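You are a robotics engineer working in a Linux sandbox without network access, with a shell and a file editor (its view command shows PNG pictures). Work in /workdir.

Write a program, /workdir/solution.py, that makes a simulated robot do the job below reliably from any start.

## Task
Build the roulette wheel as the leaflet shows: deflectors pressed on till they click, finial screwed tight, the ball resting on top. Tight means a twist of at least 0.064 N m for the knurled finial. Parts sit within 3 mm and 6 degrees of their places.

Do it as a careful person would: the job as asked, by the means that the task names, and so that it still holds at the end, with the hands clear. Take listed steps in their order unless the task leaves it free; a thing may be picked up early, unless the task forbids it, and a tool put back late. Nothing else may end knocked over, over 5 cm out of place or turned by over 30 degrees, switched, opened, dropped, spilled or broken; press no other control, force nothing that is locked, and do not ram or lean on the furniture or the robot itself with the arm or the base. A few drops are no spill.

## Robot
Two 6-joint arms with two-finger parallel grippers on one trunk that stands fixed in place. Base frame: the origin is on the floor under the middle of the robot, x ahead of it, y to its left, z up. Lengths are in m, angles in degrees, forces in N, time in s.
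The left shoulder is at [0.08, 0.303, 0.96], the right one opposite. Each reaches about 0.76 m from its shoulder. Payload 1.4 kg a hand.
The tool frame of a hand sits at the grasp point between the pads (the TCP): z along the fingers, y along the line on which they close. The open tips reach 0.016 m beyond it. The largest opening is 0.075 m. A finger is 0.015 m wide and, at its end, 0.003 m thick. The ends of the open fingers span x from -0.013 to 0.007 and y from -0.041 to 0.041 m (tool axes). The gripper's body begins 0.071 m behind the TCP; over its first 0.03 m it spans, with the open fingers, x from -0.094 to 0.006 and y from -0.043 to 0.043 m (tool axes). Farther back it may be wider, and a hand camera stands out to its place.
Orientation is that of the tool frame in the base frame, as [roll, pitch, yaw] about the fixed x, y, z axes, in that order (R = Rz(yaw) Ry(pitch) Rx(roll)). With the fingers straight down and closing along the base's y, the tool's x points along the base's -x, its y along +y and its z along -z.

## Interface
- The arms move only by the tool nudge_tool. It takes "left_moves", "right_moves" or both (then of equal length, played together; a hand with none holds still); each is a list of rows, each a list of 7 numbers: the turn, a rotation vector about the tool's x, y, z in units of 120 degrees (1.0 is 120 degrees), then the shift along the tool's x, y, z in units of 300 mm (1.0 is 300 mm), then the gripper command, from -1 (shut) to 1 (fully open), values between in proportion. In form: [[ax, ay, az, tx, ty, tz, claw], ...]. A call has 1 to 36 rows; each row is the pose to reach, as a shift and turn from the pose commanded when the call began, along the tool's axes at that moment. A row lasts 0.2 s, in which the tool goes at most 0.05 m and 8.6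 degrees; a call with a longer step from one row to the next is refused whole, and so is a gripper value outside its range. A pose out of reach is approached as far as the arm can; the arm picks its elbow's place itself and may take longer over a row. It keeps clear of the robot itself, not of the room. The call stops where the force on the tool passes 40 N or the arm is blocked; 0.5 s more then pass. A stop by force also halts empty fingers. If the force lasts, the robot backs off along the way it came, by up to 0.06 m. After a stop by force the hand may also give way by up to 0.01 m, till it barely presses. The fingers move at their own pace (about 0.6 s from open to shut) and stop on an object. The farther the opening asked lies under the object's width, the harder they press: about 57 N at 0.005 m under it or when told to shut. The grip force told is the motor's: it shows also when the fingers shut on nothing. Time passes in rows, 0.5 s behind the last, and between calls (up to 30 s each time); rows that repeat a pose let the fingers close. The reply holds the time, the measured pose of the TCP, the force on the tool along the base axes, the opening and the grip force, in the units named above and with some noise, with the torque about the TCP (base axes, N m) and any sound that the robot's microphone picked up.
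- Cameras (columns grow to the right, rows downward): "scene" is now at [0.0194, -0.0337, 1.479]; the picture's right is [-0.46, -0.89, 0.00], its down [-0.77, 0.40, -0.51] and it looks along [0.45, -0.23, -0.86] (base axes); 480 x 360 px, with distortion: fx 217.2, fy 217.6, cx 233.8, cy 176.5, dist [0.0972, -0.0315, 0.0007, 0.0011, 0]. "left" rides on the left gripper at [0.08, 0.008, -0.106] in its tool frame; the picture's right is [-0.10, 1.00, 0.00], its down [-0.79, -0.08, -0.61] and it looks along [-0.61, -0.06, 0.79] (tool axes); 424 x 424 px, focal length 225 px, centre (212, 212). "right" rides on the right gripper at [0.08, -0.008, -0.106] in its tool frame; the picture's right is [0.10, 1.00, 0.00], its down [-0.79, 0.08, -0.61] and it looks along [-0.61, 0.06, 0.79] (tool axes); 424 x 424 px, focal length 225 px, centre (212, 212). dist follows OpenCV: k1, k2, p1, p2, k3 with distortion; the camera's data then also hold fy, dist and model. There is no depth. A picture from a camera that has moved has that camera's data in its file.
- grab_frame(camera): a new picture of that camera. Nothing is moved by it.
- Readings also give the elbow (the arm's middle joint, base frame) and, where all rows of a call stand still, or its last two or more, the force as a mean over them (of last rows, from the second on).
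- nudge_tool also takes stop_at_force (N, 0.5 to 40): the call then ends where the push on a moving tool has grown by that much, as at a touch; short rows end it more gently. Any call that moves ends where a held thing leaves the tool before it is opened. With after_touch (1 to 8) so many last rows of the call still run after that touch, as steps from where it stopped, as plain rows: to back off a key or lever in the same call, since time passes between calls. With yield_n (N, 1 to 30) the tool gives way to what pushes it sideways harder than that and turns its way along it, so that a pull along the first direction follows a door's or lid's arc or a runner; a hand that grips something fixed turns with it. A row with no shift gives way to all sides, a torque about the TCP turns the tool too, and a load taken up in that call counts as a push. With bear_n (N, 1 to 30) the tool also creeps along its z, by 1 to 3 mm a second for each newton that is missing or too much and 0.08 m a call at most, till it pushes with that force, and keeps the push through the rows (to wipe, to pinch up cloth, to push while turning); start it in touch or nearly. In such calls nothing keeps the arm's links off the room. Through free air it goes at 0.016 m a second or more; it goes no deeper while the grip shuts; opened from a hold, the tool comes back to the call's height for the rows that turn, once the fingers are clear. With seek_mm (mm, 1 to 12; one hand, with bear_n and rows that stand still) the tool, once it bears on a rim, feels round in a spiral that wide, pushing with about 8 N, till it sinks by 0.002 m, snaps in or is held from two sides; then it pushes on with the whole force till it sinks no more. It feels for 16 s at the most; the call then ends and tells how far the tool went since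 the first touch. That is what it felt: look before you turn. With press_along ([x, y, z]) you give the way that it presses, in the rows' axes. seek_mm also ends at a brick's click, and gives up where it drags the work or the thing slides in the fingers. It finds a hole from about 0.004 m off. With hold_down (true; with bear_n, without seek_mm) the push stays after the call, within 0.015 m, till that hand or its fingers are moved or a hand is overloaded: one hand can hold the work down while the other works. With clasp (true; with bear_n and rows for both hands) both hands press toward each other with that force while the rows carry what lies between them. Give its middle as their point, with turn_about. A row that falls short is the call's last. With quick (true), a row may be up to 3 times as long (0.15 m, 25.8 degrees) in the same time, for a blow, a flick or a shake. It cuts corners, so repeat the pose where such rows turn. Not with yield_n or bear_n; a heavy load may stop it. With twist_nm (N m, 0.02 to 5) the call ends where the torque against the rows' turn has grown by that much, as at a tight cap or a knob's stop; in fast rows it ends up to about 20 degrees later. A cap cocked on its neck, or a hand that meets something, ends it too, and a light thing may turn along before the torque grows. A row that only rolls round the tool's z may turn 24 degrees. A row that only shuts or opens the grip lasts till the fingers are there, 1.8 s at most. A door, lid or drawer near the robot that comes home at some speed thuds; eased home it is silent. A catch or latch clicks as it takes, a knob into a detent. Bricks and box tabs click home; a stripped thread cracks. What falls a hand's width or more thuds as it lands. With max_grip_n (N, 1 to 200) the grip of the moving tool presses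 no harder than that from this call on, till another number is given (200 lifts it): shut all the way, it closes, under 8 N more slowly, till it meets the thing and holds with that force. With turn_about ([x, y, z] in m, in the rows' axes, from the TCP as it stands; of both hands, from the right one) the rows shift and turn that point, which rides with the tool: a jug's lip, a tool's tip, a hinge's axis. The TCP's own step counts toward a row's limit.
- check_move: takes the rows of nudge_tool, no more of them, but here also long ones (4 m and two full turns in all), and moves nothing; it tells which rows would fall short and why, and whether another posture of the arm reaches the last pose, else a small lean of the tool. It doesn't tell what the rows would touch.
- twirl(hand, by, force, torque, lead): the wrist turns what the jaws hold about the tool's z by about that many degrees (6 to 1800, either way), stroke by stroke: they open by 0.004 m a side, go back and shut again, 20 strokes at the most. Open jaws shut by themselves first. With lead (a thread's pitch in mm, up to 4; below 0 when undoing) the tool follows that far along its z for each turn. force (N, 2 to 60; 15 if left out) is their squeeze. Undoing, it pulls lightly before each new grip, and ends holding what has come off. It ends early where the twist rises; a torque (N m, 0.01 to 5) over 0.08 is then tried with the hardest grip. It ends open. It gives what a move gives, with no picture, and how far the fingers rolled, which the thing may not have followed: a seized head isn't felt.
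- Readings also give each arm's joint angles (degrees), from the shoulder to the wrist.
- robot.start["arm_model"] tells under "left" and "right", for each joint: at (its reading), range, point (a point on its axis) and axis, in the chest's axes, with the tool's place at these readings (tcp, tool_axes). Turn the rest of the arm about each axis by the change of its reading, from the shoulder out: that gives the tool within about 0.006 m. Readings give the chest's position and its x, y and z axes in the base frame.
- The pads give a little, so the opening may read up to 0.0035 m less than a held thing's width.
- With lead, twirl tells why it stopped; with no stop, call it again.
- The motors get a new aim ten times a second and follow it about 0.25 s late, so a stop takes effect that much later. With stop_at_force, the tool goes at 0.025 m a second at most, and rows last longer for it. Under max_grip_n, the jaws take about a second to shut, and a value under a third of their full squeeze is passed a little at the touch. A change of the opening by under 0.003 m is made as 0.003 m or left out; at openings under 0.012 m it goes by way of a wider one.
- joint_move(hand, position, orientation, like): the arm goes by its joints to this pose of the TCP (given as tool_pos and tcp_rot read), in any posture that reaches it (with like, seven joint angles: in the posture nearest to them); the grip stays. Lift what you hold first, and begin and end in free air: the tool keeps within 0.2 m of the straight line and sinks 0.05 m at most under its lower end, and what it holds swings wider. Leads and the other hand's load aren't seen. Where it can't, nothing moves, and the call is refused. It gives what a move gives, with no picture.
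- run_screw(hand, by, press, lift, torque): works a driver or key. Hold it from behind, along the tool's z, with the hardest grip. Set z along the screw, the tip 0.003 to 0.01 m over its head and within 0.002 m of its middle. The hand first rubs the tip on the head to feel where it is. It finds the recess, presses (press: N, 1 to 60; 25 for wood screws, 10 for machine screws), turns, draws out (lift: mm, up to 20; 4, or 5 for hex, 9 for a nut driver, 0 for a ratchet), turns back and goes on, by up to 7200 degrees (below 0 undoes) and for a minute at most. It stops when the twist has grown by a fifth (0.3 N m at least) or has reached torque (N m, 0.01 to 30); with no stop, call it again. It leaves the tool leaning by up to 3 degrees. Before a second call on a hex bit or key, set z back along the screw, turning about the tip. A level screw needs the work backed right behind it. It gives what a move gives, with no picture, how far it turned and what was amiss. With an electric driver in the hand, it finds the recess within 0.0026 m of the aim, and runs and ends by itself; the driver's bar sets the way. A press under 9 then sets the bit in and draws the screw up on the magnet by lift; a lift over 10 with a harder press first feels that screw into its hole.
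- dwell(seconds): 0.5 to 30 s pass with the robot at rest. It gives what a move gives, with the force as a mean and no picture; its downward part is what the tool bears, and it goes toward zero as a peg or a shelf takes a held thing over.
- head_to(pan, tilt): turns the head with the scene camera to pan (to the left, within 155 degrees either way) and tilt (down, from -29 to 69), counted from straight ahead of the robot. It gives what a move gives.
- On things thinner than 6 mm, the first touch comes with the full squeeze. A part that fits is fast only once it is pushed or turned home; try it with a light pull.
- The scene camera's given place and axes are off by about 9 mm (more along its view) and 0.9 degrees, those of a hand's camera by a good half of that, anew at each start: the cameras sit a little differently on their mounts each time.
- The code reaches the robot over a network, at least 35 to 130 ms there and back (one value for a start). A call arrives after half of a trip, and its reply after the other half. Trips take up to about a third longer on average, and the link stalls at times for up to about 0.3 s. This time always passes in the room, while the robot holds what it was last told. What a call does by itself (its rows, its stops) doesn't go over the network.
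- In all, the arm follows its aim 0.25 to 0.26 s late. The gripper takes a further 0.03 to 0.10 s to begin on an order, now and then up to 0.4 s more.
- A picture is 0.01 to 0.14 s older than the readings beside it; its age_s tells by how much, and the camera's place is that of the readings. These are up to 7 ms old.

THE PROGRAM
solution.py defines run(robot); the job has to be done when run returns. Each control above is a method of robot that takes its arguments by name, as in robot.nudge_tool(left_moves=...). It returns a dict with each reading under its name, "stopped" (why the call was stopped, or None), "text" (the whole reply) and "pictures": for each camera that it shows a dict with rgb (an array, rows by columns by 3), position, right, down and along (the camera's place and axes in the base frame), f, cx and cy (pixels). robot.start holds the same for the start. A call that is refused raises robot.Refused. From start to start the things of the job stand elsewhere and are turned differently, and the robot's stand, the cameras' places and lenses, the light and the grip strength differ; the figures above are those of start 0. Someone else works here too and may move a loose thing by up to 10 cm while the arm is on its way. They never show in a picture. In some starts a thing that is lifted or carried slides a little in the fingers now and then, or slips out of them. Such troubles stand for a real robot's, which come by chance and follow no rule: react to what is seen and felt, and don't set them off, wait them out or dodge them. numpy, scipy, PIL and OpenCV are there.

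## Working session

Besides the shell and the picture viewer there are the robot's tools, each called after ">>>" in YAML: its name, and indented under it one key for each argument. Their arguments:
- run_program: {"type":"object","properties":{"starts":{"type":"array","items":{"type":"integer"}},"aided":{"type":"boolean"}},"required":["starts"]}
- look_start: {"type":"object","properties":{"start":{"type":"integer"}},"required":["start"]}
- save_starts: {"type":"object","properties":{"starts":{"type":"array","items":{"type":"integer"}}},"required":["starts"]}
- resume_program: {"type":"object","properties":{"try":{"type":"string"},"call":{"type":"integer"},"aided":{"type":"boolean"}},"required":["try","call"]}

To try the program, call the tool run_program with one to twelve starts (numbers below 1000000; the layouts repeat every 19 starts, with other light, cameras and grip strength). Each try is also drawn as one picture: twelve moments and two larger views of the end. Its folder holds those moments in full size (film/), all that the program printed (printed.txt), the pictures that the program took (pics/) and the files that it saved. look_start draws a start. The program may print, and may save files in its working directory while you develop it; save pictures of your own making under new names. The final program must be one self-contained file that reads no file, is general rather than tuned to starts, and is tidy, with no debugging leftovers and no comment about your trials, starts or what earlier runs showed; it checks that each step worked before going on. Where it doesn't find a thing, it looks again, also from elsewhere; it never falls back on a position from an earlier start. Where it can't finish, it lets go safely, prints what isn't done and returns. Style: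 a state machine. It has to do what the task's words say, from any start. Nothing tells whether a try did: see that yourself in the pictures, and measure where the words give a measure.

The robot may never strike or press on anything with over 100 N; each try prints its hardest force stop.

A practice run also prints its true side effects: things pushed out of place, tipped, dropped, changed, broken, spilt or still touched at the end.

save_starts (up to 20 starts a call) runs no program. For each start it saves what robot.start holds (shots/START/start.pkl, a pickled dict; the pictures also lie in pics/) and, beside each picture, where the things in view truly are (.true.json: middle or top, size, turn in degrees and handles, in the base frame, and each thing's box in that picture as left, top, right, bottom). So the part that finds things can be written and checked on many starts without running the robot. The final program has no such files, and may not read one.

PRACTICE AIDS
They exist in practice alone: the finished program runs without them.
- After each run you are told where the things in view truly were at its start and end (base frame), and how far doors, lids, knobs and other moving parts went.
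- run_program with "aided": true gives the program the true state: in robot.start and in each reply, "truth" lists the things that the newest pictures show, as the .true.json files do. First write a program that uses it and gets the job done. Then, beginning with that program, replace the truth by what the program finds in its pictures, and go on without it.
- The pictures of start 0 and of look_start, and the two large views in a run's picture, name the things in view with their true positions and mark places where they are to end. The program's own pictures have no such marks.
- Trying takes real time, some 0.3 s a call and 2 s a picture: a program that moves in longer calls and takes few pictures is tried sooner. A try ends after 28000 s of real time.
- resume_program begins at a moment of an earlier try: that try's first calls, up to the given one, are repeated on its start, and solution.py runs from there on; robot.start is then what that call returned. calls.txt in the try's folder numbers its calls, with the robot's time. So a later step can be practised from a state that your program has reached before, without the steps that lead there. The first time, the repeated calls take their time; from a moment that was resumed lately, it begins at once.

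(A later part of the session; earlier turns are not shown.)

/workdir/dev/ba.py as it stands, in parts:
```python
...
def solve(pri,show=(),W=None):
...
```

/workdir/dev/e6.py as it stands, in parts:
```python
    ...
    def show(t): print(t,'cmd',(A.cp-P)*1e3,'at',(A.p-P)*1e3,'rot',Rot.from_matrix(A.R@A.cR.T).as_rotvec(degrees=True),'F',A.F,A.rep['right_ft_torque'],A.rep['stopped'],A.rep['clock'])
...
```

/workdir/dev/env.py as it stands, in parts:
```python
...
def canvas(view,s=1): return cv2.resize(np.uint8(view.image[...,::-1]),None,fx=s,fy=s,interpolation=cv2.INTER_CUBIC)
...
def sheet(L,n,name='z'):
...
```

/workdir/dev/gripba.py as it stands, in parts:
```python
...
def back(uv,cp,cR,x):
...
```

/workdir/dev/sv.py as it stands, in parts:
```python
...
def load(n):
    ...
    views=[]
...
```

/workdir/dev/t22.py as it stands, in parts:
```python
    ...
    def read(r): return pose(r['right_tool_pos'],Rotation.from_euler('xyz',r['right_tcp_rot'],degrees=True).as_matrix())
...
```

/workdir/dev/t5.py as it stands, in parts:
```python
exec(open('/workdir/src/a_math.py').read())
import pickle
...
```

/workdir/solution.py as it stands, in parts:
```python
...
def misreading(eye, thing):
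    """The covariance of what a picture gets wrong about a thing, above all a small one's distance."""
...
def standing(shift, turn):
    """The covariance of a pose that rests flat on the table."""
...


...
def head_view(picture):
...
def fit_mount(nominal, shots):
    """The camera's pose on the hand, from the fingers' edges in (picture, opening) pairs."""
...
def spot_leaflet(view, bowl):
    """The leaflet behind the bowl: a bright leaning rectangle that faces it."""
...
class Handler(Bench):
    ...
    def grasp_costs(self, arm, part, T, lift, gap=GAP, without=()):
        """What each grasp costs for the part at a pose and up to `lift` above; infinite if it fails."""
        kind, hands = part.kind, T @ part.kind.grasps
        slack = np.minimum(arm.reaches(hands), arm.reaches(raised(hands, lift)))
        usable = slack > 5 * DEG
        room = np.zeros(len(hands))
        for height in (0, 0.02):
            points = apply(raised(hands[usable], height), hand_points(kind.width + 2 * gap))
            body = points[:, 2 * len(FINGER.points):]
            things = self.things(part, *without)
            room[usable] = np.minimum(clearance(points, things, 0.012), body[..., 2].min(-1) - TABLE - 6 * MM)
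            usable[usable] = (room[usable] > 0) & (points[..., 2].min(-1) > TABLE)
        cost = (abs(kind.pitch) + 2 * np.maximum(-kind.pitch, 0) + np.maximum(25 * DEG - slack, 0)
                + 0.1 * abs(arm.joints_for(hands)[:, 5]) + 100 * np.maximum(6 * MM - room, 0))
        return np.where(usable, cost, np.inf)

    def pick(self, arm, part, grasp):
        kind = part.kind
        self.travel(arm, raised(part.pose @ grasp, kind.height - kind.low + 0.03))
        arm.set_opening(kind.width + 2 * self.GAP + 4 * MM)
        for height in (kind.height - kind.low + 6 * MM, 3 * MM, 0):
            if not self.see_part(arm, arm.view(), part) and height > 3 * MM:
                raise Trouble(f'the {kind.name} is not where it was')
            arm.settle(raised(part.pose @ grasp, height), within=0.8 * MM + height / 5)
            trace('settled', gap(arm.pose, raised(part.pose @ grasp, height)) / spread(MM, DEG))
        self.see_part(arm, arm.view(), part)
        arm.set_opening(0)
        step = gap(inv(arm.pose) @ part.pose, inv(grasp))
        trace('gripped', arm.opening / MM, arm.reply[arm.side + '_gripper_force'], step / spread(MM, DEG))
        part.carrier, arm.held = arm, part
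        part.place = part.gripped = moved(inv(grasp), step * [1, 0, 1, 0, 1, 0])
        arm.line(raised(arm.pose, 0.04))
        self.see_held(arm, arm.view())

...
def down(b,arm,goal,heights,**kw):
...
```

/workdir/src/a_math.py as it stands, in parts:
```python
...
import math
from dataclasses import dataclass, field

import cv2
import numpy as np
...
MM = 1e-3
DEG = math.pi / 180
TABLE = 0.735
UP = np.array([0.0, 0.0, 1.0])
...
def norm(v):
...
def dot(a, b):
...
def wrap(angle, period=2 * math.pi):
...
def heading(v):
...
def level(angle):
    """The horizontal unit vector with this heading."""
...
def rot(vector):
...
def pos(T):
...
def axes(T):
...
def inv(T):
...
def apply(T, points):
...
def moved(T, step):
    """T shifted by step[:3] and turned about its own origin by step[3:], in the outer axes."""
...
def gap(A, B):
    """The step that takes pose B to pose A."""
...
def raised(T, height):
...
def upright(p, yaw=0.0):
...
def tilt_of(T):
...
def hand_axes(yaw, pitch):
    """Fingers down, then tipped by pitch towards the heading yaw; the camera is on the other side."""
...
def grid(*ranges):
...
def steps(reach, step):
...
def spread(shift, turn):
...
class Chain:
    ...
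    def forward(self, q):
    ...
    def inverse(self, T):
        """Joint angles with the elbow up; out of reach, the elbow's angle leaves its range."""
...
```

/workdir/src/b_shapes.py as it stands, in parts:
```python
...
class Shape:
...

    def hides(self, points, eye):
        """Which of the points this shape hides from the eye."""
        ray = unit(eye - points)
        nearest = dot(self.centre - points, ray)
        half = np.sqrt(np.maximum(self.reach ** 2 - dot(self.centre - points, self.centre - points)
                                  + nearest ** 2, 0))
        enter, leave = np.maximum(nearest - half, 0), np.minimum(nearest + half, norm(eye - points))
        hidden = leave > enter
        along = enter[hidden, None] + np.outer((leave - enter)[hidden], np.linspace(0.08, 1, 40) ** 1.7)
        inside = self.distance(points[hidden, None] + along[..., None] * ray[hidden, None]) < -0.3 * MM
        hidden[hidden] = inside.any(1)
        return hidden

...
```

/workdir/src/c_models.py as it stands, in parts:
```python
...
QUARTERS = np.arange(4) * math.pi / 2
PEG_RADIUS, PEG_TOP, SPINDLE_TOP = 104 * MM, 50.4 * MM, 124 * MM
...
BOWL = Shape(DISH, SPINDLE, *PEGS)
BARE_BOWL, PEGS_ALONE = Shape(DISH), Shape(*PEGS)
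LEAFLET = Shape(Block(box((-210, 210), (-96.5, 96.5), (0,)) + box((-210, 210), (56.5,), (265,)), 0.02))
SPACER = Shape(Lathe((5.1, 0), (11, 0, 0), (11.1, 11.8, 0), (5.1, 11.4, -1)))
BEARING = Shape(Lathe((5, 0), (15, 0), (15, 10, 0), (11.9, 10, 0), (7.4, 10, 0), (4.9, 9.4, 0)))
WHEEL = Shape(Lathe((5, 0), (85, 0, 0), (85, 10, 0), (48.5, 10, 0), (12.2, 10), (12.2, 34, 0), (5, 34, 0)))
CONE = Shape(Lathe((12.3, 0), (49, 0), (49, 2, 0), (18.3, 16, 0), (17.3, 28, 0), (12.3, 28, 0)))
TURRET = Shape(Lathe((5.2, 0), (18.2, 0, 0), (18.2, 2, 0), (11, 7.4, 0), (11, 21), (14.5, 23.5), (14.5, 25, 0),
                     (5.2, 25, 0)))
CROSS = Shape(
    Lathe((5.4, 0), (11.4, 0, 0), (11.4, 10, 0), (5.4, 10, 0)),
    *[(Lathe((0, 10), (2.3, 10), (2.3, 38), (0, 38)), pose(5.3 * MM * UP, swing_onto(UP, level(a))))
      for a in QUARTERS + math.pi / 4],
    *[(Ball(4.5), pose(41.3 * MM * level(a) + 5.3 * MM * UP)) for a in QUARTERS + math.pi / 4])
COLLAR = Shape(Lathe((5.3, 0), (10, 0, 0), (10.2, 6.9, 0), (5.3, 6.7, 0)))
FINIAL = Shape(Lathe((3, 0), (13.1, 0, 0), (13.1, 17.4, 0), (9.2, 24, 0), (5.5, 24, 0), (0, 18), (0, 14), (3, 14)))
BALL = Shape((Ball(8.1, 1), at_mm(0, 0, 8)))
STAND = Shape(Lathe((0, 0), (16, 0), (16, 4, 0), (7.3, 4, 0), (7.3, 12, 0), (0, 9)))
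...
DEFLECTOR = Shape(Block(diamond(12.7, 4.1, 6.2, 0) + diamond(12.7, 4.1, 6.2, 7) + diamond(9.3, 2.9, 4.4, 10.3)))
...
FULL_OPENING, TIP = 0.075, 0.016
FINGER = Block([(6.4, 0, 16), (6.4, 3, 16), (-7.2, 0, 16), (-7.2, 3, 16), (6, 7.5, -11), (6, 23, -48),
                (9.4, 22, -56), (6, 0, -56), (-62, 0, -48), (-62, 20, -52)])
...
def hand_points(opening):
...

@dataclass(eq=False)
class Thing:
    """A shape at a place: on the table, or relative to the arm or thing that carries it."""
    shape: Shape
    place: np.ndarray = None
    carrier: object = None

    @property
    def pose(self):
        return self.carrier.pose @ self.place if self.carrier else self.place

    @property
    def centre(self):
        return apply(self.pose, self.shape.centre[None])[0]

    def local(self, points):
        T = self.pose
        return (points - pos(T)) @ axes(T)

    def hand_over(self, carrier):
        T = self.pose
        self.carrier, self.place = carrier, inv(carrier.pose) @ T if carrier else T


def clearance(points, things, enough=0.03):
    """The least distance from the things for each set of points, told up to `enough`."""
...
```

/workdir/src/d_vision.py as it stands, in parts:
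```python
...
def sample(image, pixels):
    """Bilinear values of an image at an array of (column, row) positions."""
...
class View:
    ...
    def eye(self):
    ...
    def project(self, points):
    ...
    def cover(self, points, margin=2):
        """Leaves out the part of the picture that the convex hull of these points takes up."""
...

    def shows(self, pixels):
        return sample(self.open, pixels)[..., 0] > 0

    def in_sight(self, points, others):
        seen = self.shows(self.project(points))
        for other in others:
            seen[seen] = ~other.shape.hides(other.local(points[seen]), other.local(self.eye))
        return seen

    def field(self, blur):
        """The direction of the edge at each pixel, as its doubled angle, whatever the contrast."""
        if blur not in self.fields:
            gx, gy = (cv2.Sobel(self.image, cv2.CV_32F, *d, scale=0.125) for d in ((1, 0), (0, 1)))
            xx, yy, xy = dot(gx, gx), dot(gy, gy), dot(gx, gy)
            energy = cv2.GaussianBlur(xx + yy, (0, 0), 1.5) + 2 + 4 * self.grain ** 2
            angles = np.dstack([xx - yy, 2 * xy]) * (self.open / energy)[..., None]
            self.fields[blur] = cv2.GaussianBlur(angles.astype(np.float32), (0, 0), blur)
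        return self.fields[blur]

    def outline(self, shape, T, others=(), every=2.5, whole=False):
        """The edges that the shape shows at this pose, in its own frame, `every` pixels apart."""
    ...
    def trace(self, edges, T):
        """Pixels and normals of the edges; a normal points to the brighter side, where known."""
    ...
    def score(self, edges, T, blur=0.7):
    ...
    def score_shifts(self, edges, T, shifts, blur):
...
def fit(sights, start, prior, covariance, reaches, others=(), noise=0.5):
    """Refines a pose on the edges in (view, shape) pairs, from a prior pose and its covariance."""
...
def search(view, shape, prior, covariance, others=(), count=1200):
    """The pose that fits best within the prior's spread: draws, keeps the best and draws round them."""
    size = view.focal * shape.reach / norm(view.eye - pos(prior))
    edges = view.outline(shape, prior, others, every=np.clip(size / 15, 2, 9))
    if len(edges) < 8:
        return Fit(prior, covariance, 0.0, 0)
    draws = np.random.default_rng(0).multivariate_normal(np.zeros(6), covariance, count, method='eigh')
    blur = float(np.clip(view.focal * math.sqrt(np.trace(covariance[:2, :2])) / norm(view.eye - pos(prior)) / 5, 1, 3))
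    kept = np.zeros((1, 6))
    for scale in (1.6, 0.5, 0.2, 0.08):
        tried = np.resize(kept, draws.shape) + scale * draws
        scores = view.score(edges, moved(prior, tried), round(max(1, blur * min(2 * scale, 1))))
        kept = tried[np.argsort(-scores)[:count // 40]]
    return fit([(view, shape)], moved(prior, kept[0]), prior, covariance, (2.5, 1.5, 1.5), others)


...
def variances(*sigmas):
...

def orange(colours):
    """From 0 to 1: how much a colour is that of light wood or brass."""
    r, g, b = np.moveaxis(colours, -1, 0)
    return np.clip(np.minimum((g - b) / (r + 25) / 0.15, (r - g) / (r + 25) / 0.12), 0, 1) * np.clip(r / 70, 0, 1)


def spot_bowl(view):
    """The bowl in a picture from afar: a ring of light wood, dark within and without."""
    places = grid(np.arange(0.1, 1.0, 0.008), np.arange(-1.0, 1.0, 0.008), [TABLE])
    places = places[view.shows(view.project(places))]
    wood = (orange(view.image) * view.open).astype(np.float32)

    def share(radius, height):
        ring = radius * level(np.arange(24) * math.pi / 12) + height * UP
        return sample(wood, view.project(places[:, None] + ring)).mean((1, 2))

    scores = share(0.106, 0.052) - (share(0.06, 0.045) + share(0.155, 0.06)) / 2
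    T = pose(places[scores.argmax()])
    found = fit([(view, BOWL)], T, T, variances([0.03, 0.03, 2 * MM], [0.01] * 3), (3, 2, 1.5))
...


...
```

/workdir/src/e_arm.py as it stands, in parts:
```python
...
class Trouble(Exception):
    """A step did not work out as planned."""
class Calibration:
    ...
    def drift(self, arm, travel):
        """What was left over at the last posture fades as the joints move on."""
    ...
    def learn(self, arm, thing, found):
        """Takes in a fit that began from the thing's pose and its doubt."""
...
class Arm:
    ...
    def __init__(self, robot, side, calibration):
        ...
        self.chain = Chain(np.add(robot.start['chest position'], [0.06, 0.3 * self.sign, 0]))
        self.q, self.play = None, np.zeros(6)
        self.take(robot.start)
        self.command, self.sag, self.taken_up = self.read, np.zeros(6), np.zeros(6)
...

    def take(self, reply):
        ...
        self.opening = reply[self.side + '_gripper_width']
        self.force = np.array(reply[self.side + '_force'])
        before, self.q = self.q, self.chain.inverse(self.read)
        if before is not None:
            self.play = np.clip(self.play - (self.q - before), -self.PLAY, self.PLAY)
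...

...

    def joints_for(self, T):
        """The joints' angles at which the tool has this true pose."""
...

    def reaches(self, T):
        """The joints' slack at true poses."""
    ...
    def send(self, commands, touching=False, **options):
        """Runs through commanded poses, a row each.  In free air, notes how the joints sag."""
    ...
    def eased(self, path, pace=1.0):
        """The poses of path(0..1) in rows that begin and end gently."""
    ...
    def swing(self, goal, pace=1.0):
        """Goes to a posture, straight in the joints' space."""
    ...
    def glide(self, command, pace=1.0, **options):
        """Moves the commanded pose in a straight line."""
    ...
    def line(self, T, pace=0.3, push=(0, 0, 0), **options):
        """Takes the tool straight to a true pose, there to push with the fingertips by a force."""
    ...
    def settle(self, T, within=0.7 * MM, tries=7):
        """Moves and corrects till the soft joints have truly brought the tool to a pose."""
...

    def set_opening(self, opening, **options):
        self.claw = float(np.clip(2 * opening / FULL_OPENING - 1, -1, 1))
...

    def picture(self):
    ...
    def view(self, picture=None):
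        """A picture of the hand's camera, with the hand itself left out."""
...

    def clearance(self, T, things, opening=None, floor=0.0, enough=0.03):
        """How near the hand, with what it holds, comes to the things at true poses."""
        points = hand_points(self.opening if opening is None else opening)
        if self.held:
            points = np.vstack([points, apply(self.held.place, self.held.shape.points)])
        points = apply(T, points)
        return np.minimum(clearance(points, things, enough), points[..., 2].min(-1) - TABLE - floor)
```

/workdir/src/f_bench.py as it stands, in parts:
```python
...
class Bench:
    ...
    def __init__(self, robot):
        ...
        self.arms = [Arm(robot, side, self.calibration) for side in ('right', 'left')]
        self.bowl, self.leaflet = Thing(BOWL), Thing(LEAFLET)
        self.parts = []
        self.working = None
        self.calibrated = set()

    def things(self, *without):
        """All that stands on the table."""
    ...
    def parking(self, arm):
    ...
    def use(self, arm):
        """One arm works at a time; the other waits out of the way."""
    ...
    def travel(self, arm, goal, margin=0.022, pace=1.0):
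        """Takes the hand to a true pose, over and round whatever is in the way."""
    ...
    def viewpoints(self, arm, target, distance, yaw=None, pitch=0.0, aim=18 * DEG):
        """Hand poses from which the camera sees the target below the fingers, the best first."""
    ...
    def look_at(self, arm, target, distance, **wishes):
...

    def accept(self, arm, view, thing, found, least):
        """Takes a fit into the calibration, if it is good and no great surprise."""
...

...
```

```bash
cd /workdir && cp -r src /tmp/src_v1 && python3 - <<'EOF'
s=open('src/c_models.py').read()
i=s.index('@dataclass(eq=False)\nclass Kind:')
s=s[:i]+'''def orange(image):
    """From 0 to 1: how much a colour is that of light wood or brass."""
    r, g, b = np.moveaxis(image, -1, 0)
    return np.clip(np.minimum((g - b) / 0.15, (r - g) / 0.12) / (r + 25), 0, 1) * np.clip(r / 70, 0, 1)


def red(image):
    r, g, b = np.moveaxis(image, -1, 0)
    return np.clip(np.minimum((r - 2 * g + np.minimum(g, b)) / 0.25, (r - b) / 0.15 - 1.3 * (r + 25)) / (r + 25), 0, 1)


def green(image):
    r, g, b = np.moveaxis(image, -1, 0)
    return np.clip((g - np.maximum(r, b)) / (g + 25) / 0.15 - 0.3, 0, 1)


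def white(image):
    return np.log(image.min(-1) + 10) / 1.2


def jagged(image):
    """Bare metal has no colour of its own, but it shows corners."""
    light = cv2.GaussianBlur(np.log(image.mean(-1) + 30), (0, 0), 0.8)
    corners = np.sqrt(np.maximum(cv2.cornerMinEigenVal(light, 5), 0))
    return np.clip((corners - 2 * np.median(corners)) / 0.04, 0, 1)


@dataclass(eq=False)
class Kind:
    """A kind of part: how it looks, how it is held and where it goes.  Lengths are given in mm."""
    name: str
    shape: Shape
    paint: object          # its colour,
    ring: tuple            # and the radius and height of a circle on it that shows this colour
    least: float           # the score from which a fit counts
    width: float           # between the fingers
    lows: tuple            # how far above its base the fingertips may be
    seat: float            # the height of its base in the bowl
    gate: float = 124      # the top of what it goes over
    copies: int = 36       # in how many turns it looks alike
    yaws: tuple = (0,)     # the ways to grip it within one such turn, in degrees
    leans: tuple = ()      # how else than flat it may lie, in degrees
    floors: tuple = (0,)   # how high above the table it may rest

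    def __post_init__(self):
        self.ring, self.width, self.lows, self.seat, self.gate, self.floors = (
            np.multiply(length, MM) for length in (self.ring, self.width, self.lows, self.seat, self.gate, self.floors))
        self.period = 2 * math.pi / self.copies
        self.radius, self.height = norm(self.shape.points[:, :2]).max(), self.shape.points[:, 2].max()
        self.yaw, self.pitch, low = (grid(self.yaws, np.arange(-35, 63, 4), self.lows) * [DEG, DEG, 1]).T
        R, edge = hand_axes(self.yaw, self.pitch), 3 * MM * np.clip(self.pitch / (20 * DEG), -1, 1)
        rise = low + (6.8 * MM - abs(edge)) * abs(np.sin(self.pitch))
        self.turns = upright((0, 0, 0), np.arange(self.copies) * self.period)
        self.grasps = self.turns[:, None] @ pose(np.outer(rise, UP) - edge[:, None] * R[..., 0] - TIP * R[..., 2], R)

    def rests(self, place, flat):
        """The poses in which it may lie at a place on the table: flat, or else leaning."""
        yaws = np.arange(0, self.period - DEG, 12 * DEG) if self.copies > 1 else [0]
        leaning = np.multiply(self.leans, DEG), np.arange(12) * 30 * DEG
        lean, yaw, floor = grid(*(([0], yaws) if flat else leaning), self.floors).T
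        R = rot(np.outer(yaw, UP)) @ rot(np.outer(lean, [0, 1, 0]))
        T = pose(place - R @ self.shape.centre, R)
        return raised(T, TABLE + floor - apply(T, self.shape.points)[..., 2].min(-1))


# The plainest come first: what is found is masked in the search for the rest.
KINDS = {kind.name: kind for kind in (
    Kind('wheel', WHEEL, red, (62, 10), 0.45, 24.4, (16, 27), 30, copies=1, yaws=tuple(range(0, 360, 10))),
    Kind('cone', CONE, orange, (30, 10), 0.75, 35, (18,), 40, gate=64, leans=(9,)),
    Kind('turret', TURRET, orange, (9, 13), 0.5, 28, (14,), 68, leans=(9, 24, 90)),
    Kind('finial', FINIAL, orange, (7, 12), 0.5, 26.2, (5,), 113, leans=(24, 90)),
    Kind('bearing', BEARING, red, (10, 10), 0.6, 30, (2.5,), 20),
    Kind('collar', COLLAR, red, (7.5, 7), 0.75, 20, (2,), 103),
    Kind('ball', BALL, white, (3, 16), 1.15, 16, (4.5,), 134.8, gate=134.8, floors=(10, 0)),
    Kind('spacer', SPACER, white, (8, 12), 0.9, 22, (2.5,), 8, leans=(90,)),
    Kind('cross', CROSS, jagged, (9, 10), 0.5, 22.8, (2.5,), 93, copies=4),
    Kind('deflector', DEFLECTOR, jagged, (5, 7), 0.4, 12.4, (2,), 50.2, gate=56.2, copies=2, yaws=(0, 36, -36)))}


class Part(Thing):
    def __init__(self, kind):
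        super().__init__(kind.shape)
        self.kind, self.name = kind, kind.name

    @property
    def askew(self):
        return tilt_of(self.pose) > 4 * DEG and self.name != 'ball'
'''
s=s.replace('''    place: np.ndarray = None
    carrier: object = None
''','''    place: np.ndarray = None
    carrier: object = None
    name: str = 'bowl'
''')
s=s.replace('''    def hand_over(self, carrier):''','''    def hides(self, points, eye):
        return self.shape.hides(self.local(points), self.local(eye))

    def hand_over(self, carrier):''')
open('src/c_models.py','w').write(s)

s=open('src/d_vision.py').read()
s=s.replace("~other.shape.hides(other.local(points[seen]), other.local(self.eye))","~other.hides(points[seen], self.eye)")
s=s.replace('''    def shows(self, pixels):''','''    def cover_shape(self, shape, T, margin=3):
        for solid, place in shape.solids:
            points = apply(T @ place, solid.points)
            points = points[(points - self.eye) @ self.camera[:3, 2] > 0.02]
            if len(points):
                self.cover(points, margin)
        self.fields = {}

    def shows(self, pixels):''')
s=s.replace('''    def field(self, blur):''','''    def takes_in(self, places):
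        """Which places of the table it sees from near and steeply enough to tell small things."""
        near = norm(places - self.eye) < min(0.46, 2 * (self.eye[2] - TABLE))
        return near & (abs(self.project(places) - self.centre).max(-1) < self.centre.max())

    def field(self, blur):''')
i=s.index("    draws = np.random.default_rng(0)"); j=s.index("    return fit([(view, shape)], moved(prior, kept[0])")
s=s[:i]+'''    sizes, directions = np.linalg.eigh(covariance)
    root = (directions * np.sqrt(np.maximum(sizes, 0))).T
    draws = np.random.default_rng(0).normal(size=(count, 6))
    blur = float(np.clip(view.focal * math.sqrt(np.trace(covariance[:2, :2])) / norm(view.eye - pos(prior)) / 5, 1, 3))
    kept = np.zeros((1, 6))
    for scale in (1.6, 0.5, 0.2, 0.08):
        tried = np.resize(kept, draws.shape) + scale * draws
        scores = view.score(edges, moved(prior, tried @ root), round(max(1, blur * min(2 * scale, 1))))
        kept = tried[np.argsort(0.004 * dot(tried, tried) - scores)[:count // 40]]
'''+s[j:].replace("moved(prior, kept[0])","moved(prior, kept[0] @ root)",1)
i=s.index("def orange(colours):"); j=s.index("def spot_bowl")
s=s[:i]+s[j:]
s+='''

def likely_places(view, kind, count):
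    """Places on the table that have more of a kind's colour than their surroundings."""
    paint, ring = np.float32(kind.paint(view.image)), level(np.arange(20) * math.pi / 10)
    places = grid(view.eye[0] + steps(0.36, 3 * MM), view.eye[1] + steps(0.36, 3 * MM), [TABLE])
    places = places[view.takes_in(places)]

    def mean(radius):
        pixels = view.project(places[:, None] + radius * ring + kind.ring[1] * UP)
        shown = view.shows(pixels)
        return (sample(paint, pixels)[..., 0] * shown).sum(1) / np.maximum(shown.sum(1), 1), shown.mean(1)

    (inner, inner_shown), (outer, outer_shown) = mean(kind.ring[0]), mean(kind.radius + 8 * MM)
    contrast = (inner - outer) * (inner_shown > 0.55) * (outer_shown > 0.25)
    for _ in range(count):
        if contrast.max(initial=0) > 0.4:
            place = places[contrast.argmax()]
            contrast[norm(places - place) < np.clip(kind.radius, 0.02, 0.04)] = 0
            yield place


def spot_part(view, kind, place):
    """The best fit of a kind of part near a place, however it rests there."""
    span = np.clip(0.6 * kind.shape.reach, 7 * MM, 15 * MM)
    shifts = grid(steps(span, 1.2 * MM), steps(span, 1.2 * MM), [0])
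    every = np.clip(view.focal * kind.shape.reach / norm(view.eye - place) / 8, 2, 9)

    def coarse(T):
        scores = view.score_shifts(view.outline(kind.shape, T, every=every, whole=True), T, shifts, 1.0)
        return scores.max(), pose(pos(T) + shifts[scores.argmax()], axes(T))

    def fine(T, lean):
        found = fit([(view, kind.shape)], T, T, variances([4 * MM, 4 * MM, 3 * MM, lean, lean, 10 * DEG]),
                    (2.5, 1.5, 1.5))
        found.score *= min(1, found.count / (0.7 * len(view.outline(kind.shape, found.pose, whole=True))))
        return found

    def best(flat):
        starts = sorted(map(coarse, kind.rests(place, flat)), key=lambda start: -start[0])
        return max((fine(T, (1 if flat else 8) * DEG) for _, T in starts[:2]), key=lambda found: found.score)

    flat = best(True)
    leaning = best(False) if kind.leans else flat
    return leaning if leaning.score > flat.score + 0.1 and tilt_of(leaning.pose) > 4 * DEG else flat


def green_pocket(view, T):
    """Where the green pocket lies on a wheel at this pose; None if it does not show."""
    angles = np.arange(360) * DEG
    pixels = view.project(apply(T, np.multiply.outer([0.056, 0.061, 0.066], level(angles)) + 10 * MM * UP))
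    share = (green(sample(view.image, pixels)) * view.shows(pixels)).mean(0)
    near = abs(wrap(angles - angles[:, None])) < 8 * DEG
    sums = near @ share
    return heading((share * near[sums.argmax()]) @ level(angles)) if sums.max() > 4 else None
'''
open('src/d_vision.py','w').write(s)
EOF
cat > dev/t33.py <<'EOF'
exec(open('/workdir/dev/sv.py').read())
for n in map(int,sys.argv[1:]):
    views,out,tr=load(n); t0=time.time(); line=f'{n}: '
    for v,o in zip(views,out): v.cover_shape(BARE_BOWL,o['bowl'],4); v.cover_shape(LEAFLET,o['leaflet'],8)
    for k in KINDS.values():
        need=4 if k.name=='deflector' else 1
        C=sorted([(spot_part(v,k,p),v) for v in views for p in likely_places(v,k,8 if k.paint is jagged else 3)],key=lambda c:-c[0].score)
        got=[]; nxt=0
        for f,v in C:
            c=apply(f.pose,k.shape.centre[None])[0]
            if any(norm(c-g)<max(0.02,k.radius) for g in got): continue
            if len(got)==need or f.score<k.least: nxt=f.score; break
            got.append(c); t=min([t for t in tr if t[0]==k.name] or [(0,np.zeros(3),0,0)],key=lambda t:norm(t[1]-c)); d=norm(t[1]-c)
            line+=f"{k.name[:3]}{f.score:.2f}"+(f'[D{d*1e3:.0f}]' if d>0.009 else '')+(f'[t{tilt_of(f.pose)/DEG:.0f}/{t[3]:.0f}]' if max(t[3],tilt_of(f.pose)/DEG)>4 else '')
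            if k.name=='wheel':
                a=green_pocket(v,f.pose); line+='[y None]' if a is None else f'[y{wrap(a+heading(f.pose[:,0])-t[2])/DEG:.0f}]'
            if k.name in('cross','deflector'):
                e=wrap(heading(f.pose[:,0])-t[2],k.period)/DEG
                if abs(e)>12: line+=f'[y{e:.0f}]'
            for w in views:
                g=search(w,k.shape,f.pose,variances(spread(4*MM,DEG)),count=400); w.cover_shape(k.shape,g.pose if g.score>0.6*k.least else f.pose)
                if k.name=='ball': w.cover_shape(STAND,raised(g.pose,-0.01))
        line+=f"{'' if len(got)==need else k.name[:3]+'MISS'}({nxt:.2f}) "
    print(line,round(time.time()-t0),flush=True)
EOF
(OMP_NUM_THREADS=1 python3 dev/t33.py 19 20 21 22 23 24 25 26 27 & OMP_NUM_THREADS=1 python3 dev/t33.py 28 29 30 31 32 33 34 35 36 37; wait) | sort
```

```text
19: whe0.76[y-1](0.13) con1.36(0.49) tur1.14(0.49) fin0.84[D11](0.66) bea0.84(0.56) col1.18(0.32) bal1.55(0.84) spa1.39(0.65) cro0.73(0.33) def0.81def0.70def0.58def0.48[D497][y61](0.43)  14
20: whe0.85[y None](0.02) con1.32[t6/7](0.28) tur1.37(0.53) fin0.97(0.59) bea0.69(0.43) col1.20(0.20) bal1.58(0.92) spa1.44(0.91) cro0.59(0.33) def0.70def0.66def0.62def0.57[D96][y52](0.48)  14
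21: whe0.62[y2](0.00) con1.07(0.17) tur1.20(0.52) fin1.19(0.78) bea0.91(0.44) col1.13(0.23) bal1.51[D10](0.80) spa1.18[D9](0.53) cro0.72[D14](0.26) def0.68def0.64def0.59def0.59(0.46)  13
22: whe0.74[y1](0.12) con1.23[t6/7](0.08) tur1.05(0.47) fin1.01(0.31) beaMISS(0.58) col1.04(0.54) bal1.57(0.88) spa1.38(0.94) cro0.52(0.32) def0.79def0.77def0.72def0.54[D407][y-82](0.53)  14
23: whe0.78[y None](0.11) con1.39(0.24) tur1.08(0.43) fin0.92(0.50) bea0.96(0.56) col1.35(0.27) bal1.57(0.99) spa1.29(0.66) cro0.68(0.34) def0.71def0.69def0.69def0.67(0.54)  15
24: whe0.81[y0](0.19) con1.41(0.28) tur1.01(0.63) fin0.79[D13](0.61) bea1.07(0.58) col1.40(0.33) bal1.62(0.92) spa1.31(0.90) cro0.84(0.28) def0.75def0.74def0.64def0.64(0.60)  13
25: whe0.63[y2](0.00) con1.19(0.00) tur1.12(0.59) fin0.68(0.60) bea0.98(0.51) col1.30(0.26) bal1.54(0.88) spa1.48(0.81) cro0.89(0.24) def0.65def0.65def0.63def0.55(0.49)  14
26: whe0.72[y1](0.00) con1.11[D9](0.28) tur1.11(0.40) fin0.69[D10](0.47) bea1.00(0.54) col1.37(0.33) bal1.55(0.61) spa1.40(0.89) cro0.92(0.30) def0.75def0.74def0.69def0.65(0.41)  14
27: whe0.82[y-0](0.11) con1.40(0.33) tur0.61[t28/28](0.45) fin1.11(0.54) bea1.04(0.54) col1.09(0.31) bal1.56(0.97) spa1.41(0.81) cro0.58(0.30) def0.74def0.72def0.72def0.71(0.56)  12
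28: whe0.72[y1](0.00) con1.30[t9/9](0.19) tur1.08(0.66) fin1.01(0.56) bea1.19(0.53) col1.19(0.35) bal1.52(0.83) spa1.43(0.90) cro0.96(0.33) def0.74def0.57def0.56def0.56[D478][y39](0.48)  12
29: whe0.88[y1](0.00) con1.44(0.43) tur1.10[t24/23](0.52) fin0.91(0.52) bea1.05(0.58) col1.32(0.34) bal1.63(0.75) spa1.45(0.75) cro0.82(0.33) def0.77def0.62def0.61def0.47[D38][y-46](0.43)  13
30: whe0.75[y1](0.11) con1.21[t6/8](0.00) tur1.03[t20/20](0.46) fin0.86(0.19) bea0.99(0.56) col1.08(0.22) bal1.46(0.70) spa1.35(0.77) cro0.96(0.31) def0.72def0.68def0.52[D860][y62]def0.50(0.48)  12
31: whe0.82[y0](0.00) con1.30[t7/7](0.26) tur1.27(0.47) fin0.96(0.47) bea1.08(0.54) col1.26(0.31) bal1.55(0.80) spa1.34(0.94) cro0.87(0.33) def0.87def0.68def0.66def0.56(0.52)  15
32: whe0.75[y2](0.00) con1.25(0.43) tur1.20(0.49) fin0.69(0.68) bea0.83(0.56) col1.29(0.28) bal1.62(0.76) spa1.32(0.84) cro0.93(0.27) def0.80def0.76def0.68def0.61(0.60)  16
33: whe0.92[y-0](0.14) con1.35(0.39) tur1.25(0.57) fin0.66[D11](0.48) bea1.07(0.53) col1.12[D9](0.30) bal1.59(0.77) spa1.51(0.90) cro0.53[D9](0.33) def0.90def0.77def0.69def0.68(0.52)  15
34: whe0.88[y0](0.09) con1.31(0.30) tur1.23[D15](0.39) fin0.62[D19][t93/90](0.26) bea0.91(0.58) col1.25[D13](0.19) bal1.55(0.74) spa1.34(0.75) cro0.80[D14](0.33) def0.70[D13]def0.65[D14]def0.62[D16]def0.58[D529](0.56)  13
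35: whe0.81[y1](0.15) con1.39(0.29) tur1.23(0.49) fin0.90(0.52) bea1.17(0.49) col1.16(0.29) bal1.66(0.83) spa1.44(0.86) cro0.79[D9](0.31) def0.78def0.67def0.65def0.60(0.54)  14
36: whe0.63[y2](0.00) con1.14[D10][t10/10](0.28) tur1.03(0.51) fin0.88(0.60) bea1.11(0.56) col1.15(0.28) bal1.38(0.62) spaMISS(0.69) croMISS(0.31) def0.66[D9]def0.64[D11]def0.58[D13]def0.50(0.43)  12
37: whe0.83[y0](0.02) con1.32[t6/7](0.09) tur1.00(0.62) fin0.97(0.41) bea1.18(0.17) colMISS(0.23) bal1.49(0.73) spa1.22(1.02) cro1.01(0.27) def0.72def0.66def0.60def0.55[D796](0.53)  12
```

```bash
cd /workdir && cat > dev/t34.py <<'EOF'
exec(open('/workdir/dev/sv.py').read())
R=[]
for n in map(int,sys.argv[1:]):
    views,out,tr=load(n)
    for v,o in zip(views,out): v.cover_shape(BARE_BOWL,o['bowl'],4); v.cover_shape(LEAFLET,o['leaflet'],8)
    for k in KINDS.values():
        C=sorted([(spot_part(v,k,p),v) for v in views for p in likely_places(v,k,8 if k.paint is jagged else 3)],key=lambda c:-c[0].score)
        if k.name=='deflector': R.append((n,views,tr,[(f,views.index(v)) for f,v in C]))
        elif C and C[0][0].score>k.least:
            f=C[0][0]
            for w in views:
                g=search(w,k.shape,f.pose,variances(spread(4*MM,DEG)),count=400); w.cover_shape(k.shape,g.pose if g.score>0.6*k.least else f.pose)
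                if k.name=='ball': w.cover_shape(STAND,raised(g.pose,-0.01))
pickle.dump(R,open(f'/tmp/df{sys.argv[1]}.pkl','wb'))
EOF
(OMP_NUM_THREADS=1 python3 dev/t34.py 19 20 21 22 23 24 25 26 27 & OMP_NUM_THREADS=1 python3 dev/t34.py 28 29 30 31 32 33 34 35 36 37; wait)
cat > dev/t35.py <<'EOF'
exec(open('/workdir/dev/sv.py').read())
R=pickle.load(open('/tmp/df19.pkl','rb'))+pickle.load(open('/tmp/df28.pkl','rb'))
def crop(v,c,txt):
    u=v.project(c); h=v.focal*0.035/norm(c-v.eye); M=np.array([[h/50,0,u[0]-h],[0,h/50,u[1]-h]])
    im=canvas(v); im[v.open==0]//=2
    im=cv2.warpAffine(im,M,(100,100),flags=cv2.INTER_CUBIC|cv2.WARP_INVERSE_MAP); cv2.putText(im,txt,(1,10),0,0.35,(0,255,0)); return im
F=[];M=[]
for n,views,tr,C in R:
    D=[t[1] for t in tr if t[0]=='deflector']
    for f,i in C:
        if min(norm(pos(f.pose)-d) for d in D)>0.025: F.append((f.score,crop(views[i],pos(f.pose)+0.005*UP,f'{n} {f.score:.2f}')))
    for d in D:
        s=max([f.score for f,i in C if norm(pos(f.pose)-d)<0.025]+[0])
        if s<0.56:
            V=sorted([v for v in views if v.takes_in(d[None])[0]],key=lambda v:norm(v.eye-d))[:2]
            M+=[crop(v,d,f'T{n} {s:.2f}') for v in V]
sheet([f[1] for f in sorted(F,key=lambda f:-f[0])[:28]]+M,14)
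EOF
python3 dev/t35.py
```

```text
(no output)
```

View /workdir/pics/z.png

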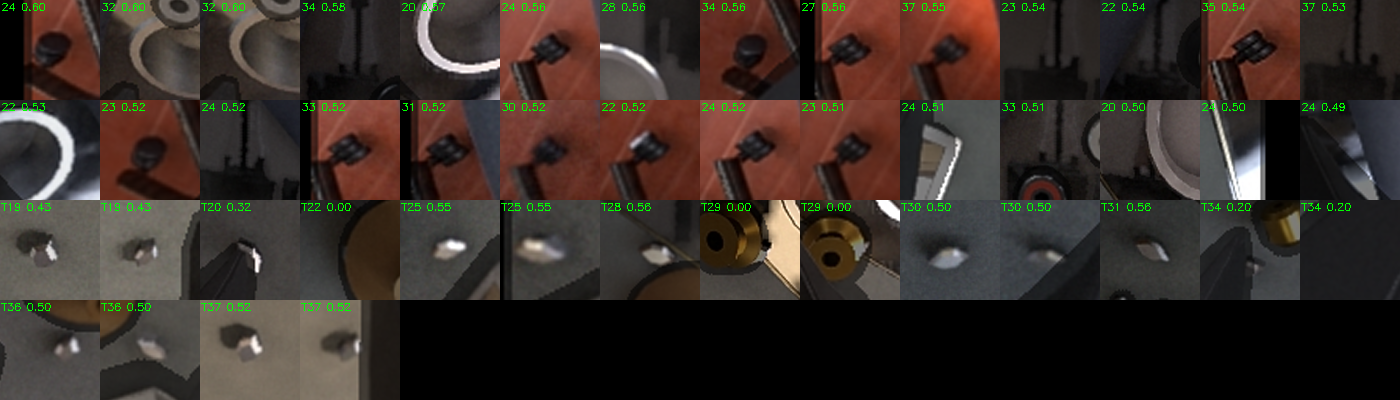

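```bash
cd /workdir && python3 - <<'EOF'
s=open('src/c_models.py').read()
s=s.replace('''    """Bare metal has no colour of its own, but it shows corners."""''','''    """Bare metal has no colour of its own, but it shows corners and glints."""''')
s=s.replace('''    return np.clip((corners - 2 * np.median(corners)) / 0.04, 0, 1)''','''    glint = cv2.dilate(light, np.ones((9, 9))) - cv2.medianBlur(np.uint8(40 * light), 41) / 40
    return np.clip((corners - 2 * np.median(corners)) / 0.04, 0, 1) * np.clip(glint / 0.12 - 0.4, 0, 1)''')
open('src/c_models.py','w').write(s)

s=open('src/e_arm.py').read()
s=s.replace('''        self.q, self.play = None, np.zeros(6)
''','''        self.q, self.play, self.sounds = None, np.zeros(6), ''
''')
s=s.replace('''        self.force = np.array(reply[self.side + '_force'])
''','''        self.force = np.array(reply[self.side + '_force'])
        self.sounds += str(reply.get('heard') or '')
''')
s=s.replace('''    def joints_for(self, T):''','''    def distance(self, places):
        return norm((places - self.chain.base)[..., :2])

    def joints_for(self, T):''')
s=s.replace('''    def clearance(self, T, things, opening=None, floor=0.0, enough=0.03):
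        """How near the hand, with what it holds, comes to the things at true poses."""
        points = hand_points(self.opening if opening is None else opening)
''','''    def clearance(self, T, things, floor=0.0):
        """How near the hand, with what it holds, comes to the things at true poses."""
        points = hand_points(self.opening)
''').replace("clearance(points, things, enough), points","clearance(points, things), points")
s=s.replace('''    def set_opening(self, opening, **options):''','''    def rise(self, height, **options):
        self.line(raised(self.pose, height), **options)

    def set_opening(self, opening, **options):''')
open('src/e_arm.py','w').write(s)

s=open('src/f_bench.py').read()
s=s.replace('''        self.bowl, self.leaflet = Thing(BOWL), Thing(LEAFLET)
        self.parts = []
''','''        self.bowl, self.leaflet = Thing(BOWL), Thing(LEAFLET, name='leaflet')
        self.parts = [Part(kind) for kind in KINDS.values() for _ in range(4 if kind.name == 'deflector' else 1)]
        self.mistaken = []
        self.border = None
''')
i=s.index("    def accept(self"); 
s=s[:i]+'''    def arm_for(self, place):
        """The arm that is best put to look at a place, ready to do so."""
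        arm = min(self.arms, key=lambda arm: arm.distance(place) - 0.1 * (arm is self.working)
                  - 0.1 * (arm in self.calibrated) + 0.3 * (arm.distance(place) > 0.68))
        self.calibrate(arm)
        return arm

    def accept(self, arm, view, thing, found, least):
        """Takes a fit into the calibration, if it is good and no great surprise."""
        step = gap(found.pose, thing.pose)
        surprise = step @ np.linalg.solve(self.calibration.doubt(arm, thing), step)
        trace('see', thing.name, found.score, found.count, surprise, step / spread(MM, DEG))
        if found.score < least or found.count < 15 or surprise > 30:
            return False
        self.calibration.learn(arm, thing, found)
        view.camera = arm.pose @ arm.mount
        return True

    def see_bowl(self, arm, view):
        prior, doubt = self.bowl.pose, self.calibration.doubt(arm, self.bowl)
        others = [part for part in self.parts if part.carrier]
        start = search(view, BARE_BOWL, prior, doubt, others).pose
        play = min(3 * math.sqrt(doubt[5, 5]), math.pi / 4)
        if play > 1.5 * DEG:
            turns = start @ upright((0, 0, 0), steps(play, 0.25 * DEG))
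            start = turns[view.score(view.outline(PEGS_ALONE, start, whole=True), turns, 1).argmax()]
        return self.accept(arm, view, self.bowl, fit([(view, BOWL)], start, prior, doubt, (2, 1.5), others), 0.7)

    def see_part(self, arm, view, part):
        found = search(view, part.shape, part.pose, self.calibration.doubt(arm, part), self.things(part))
        seen = self.accept(arm, view, part, found, 0.8 * part.kind.least)
        if seen and part.name == 'wheel':
            part.place = part.place @ upright((0, 0, 0), green_pocket(view, part.pose) or 0.0)
        return seen

    def see_held(self, arm, view):
        """Finds how the part lies between the fingers."""
        part, turn = arm.held, np.kron(np.eye(2), axes(arm.pose))
        prior = arm.pose @ part.gripped
        play = turn @ variances(np.array([1.5, 0.4, 0.8]) * MM, np.array([0.4, 2, 1.5]) * DEG) @ turn.T
        doubt = play + misreading(view.eye, part)
        found = search(view, part.shape, prior, doubt)
        part.place = inv(arm.pose) @ moved(prior, play @ np.linalg.solve(doubt, gap(found.pose, prior)))
        trace('held', found.score, found.count, gap(part.place, part.gripped) / spread(MM, DEG))
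        return found.score

    # ---- finding the bowl

    def park(self):
        """Takes both arms up and aside, before anything is known of the table."""
        for arm in self.arms:
            arm.glide(raised(arm.read, max(1.04 - arm.read[2, 3], 0.001)))
            arm.swing(self.parking(arm))

    def head_look(self, pan, tilt):
        self.robot.head_to(pan=float(pan), tilt=float(tilt))
        return head_view(self.robot.grab_frame(camera='scene')['pictures']['scene'])

    def spot_bowl(self):
        """The bowl and the leaflet, as the head's camera sees them."""
        self.use(None)
        first = self.robot.start['head pan, tilt'][0]
        for turn in (0, -30, 30, -60, 60):
            view = self.head_look(first + turn, 50)
            place, score = spot_bowl(view)
            if score > 0.5:
                if self.calibrated:
                    return place, self.leaflet.pose
                leaflet, contrast = spot_leaflet(view, place)
                if contrast > 0.25:
                    return place, leaflet
        raise Trouble('the bowl and the leaflet were not found')

    def find_bowl(self):
        """Finds the bowl from afar, then exactly.  At first, its side that faces the leaflet is the back."""
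        place, self.leaflet.place = self.spot_bowl()
        front = self.bowl if self.calibrated else self.leaflet
        self.calibration.put(self.bowl, upright([*place[:2], TABLE], heading(front.pose[:, 0])),
                             standing(0.015, 12 * DEG))
        if self.calibrated:
            arm = min(self.calibrated, key=lambda arm: arm.distance(place))
            if not self.see_bowl(arm, self.look_at(arm, place + 0.05 * UP, 0.27, pitch=10 * DEG)):
                raise Trouble('the bowl is not where it seemed to be')
        else:
            self.arm_for(place)
            self.leaflet.place = moved(self.leaflet.place, [*(pos(self.bowl.pose) - place)[:2], 0, 0, 0, 0])
        self.bowl_found = True

    def calibrate(self, arm):
        """Finds the camera's place on the hand and the arm's errors, from looks into the bowl."""
        if arm in self.calibrated:
            return
        self.use(arm)
        centre = pos(self.bowl.pose) + 0.05 * UP
        radial, shots, stands = heading(centre - arm.chain.base), [], []
        for turn, pitch, distance in ((0, 10, 0.27), (-50, 10, 0.24), (50, 10, 0.24), (0, 30, 0.23)):
            goal = next(self.viewpoints(arm, centre, distance, radial + turn * DEG, pitch * DEG), None)
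            if goal is not None:
                self.travel(arm, goal)
                shots.append((arm.picture(), arm.opening))
                stands.append((arm.q, arm.play))
        arm.mount, score = fit_mount(arm.first_mount, shots)
        before, seen = (self.calibration.errors.copy(), self.calibration.covariance.copy()), []
        for (picture, _), (arm.q, arm.play) in zip(shots, stands):
            self.calibration.drift(arm, math.inf)
            seen.append(self.see_bowl(arm, arm.view(picture)))
        if score < 0.4 or len(seen) < 2 or not all(seen):
            self.calibration.errors, self.calibration.covariance = before
            self.bowl_found = False
            raise Trouble(f'the {arm.side} camera did not see the bowl where it was')
        self.calibrated.add(arm)

    # ---- finding the parts

    def scan(self, centre, radius):
        """Views that between them show the table round a place, with the known things masked."""
        cells = grid(centre[0] + steps(radius, 0.02), centre[1] + steps(radius, 0.02), [TABLE + 5 * MM])
        cells = cells[(norm(cells - centre) < radius) & (cells[:, 0] > 0.2) & (self.leaflet.local(cells)[:, 1] < 0)
                      & (np.minimum(*[arm.distance(cells) for arm in self.arms]) < 0.77)
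                      & (clearance(cells[:, None], self.things()) > 0.015)]
        views, unaimed = [], norm(cells - centre) < 0.45
        while len(views) < 18 and unaimed.any():
            gain = (norm(cells[unaimed, None] - cells) < 0.1) @ (1.3 - norm(cells - centre) / radius)
            if views and gain.max() < 6:
                break
            target = cells[unaimed][gain.argmax()]
            unaimed &= norm(cells - target) > 0.07
            arm = self.arm_for(target)
            goal = next((T for T in self.viewpoints(arm, target, 0.26) if T[2, 3] > TABLE + 0.1), None)
            if goal is not None:
                self.travel(arm, goal)
                views.append(arm.view())
                for thing in self.things() + [arm.held] * bool(arm.held):
                    self.mask(views[-1], thing)
                unseen = ~(views[-1].takes_in(cells) & views[-1].shows(
                    views[-1].project(cells[:, None] + 0.01 * level(QUARTERS))).all(1))
                cells, unaimed = cells[unseen], unaimed[unseen]
                trace('scan', arm.side, target, len(cells))
        return views

    def mask(self, view, thing):
        if not isinstance(thing, Part):
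            return view.cover_shape(thing.shape, thing.pose, 7)
        found = search(view, thing.shape, thing.pose, variances(spread(4 * MM, DEG)), count=400)
        T = found.pose if found.score > 0.6 * thing.kind.least else thing.pose
        view.cover_shape(thing.shape, T)
        if thing.name == 'ball':
            view.cover_shape(STAND, raised(T, -0.01))

    def look_for_parts(self, centre, radius):
        """Gives each part whose place is unknown the likeliest one within a circle, if there is any."""
        views = self.scan(centre, radius)
        for kind in KINDS.values():
            lost = [part for part in self.parts if part.kind is kind and part.place is None]
            fits = [spot_part(view, kind, place) for view in views * bool(lost)
                    for place in likely_places(view, kind, 8 if kind.paint is jagged else 3)]
            for found in sorted(fits, key=lambda found: -found.score):
                if lost and found.score > kind.least and self.is_new(kind, pos(found.pose)):
                    part = lost.pop()
                    self.put(part, found.pose, 6 * MM)
                    trace('found', part.name, found.score, part.centre, tilt_of(part.pose) / DEG)
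                    for view in views:
                        self.mask(view, part)
        if self.border is None:
            self.border = ConvexHull(np.vstack([apply(thing.pose, thing.shape.points)[:, :2]
                                                for thing in self.things()])).equations

    def is_new(self, kind, place):
        """Whether a place is neither that of a known part of this kind nor one that misled twice."""
        known = [pos(part.pose) for part in self.parts if part.kind is kind and part.place is not None]
        return (all(norm(place - other) > 0.022 for other in known)
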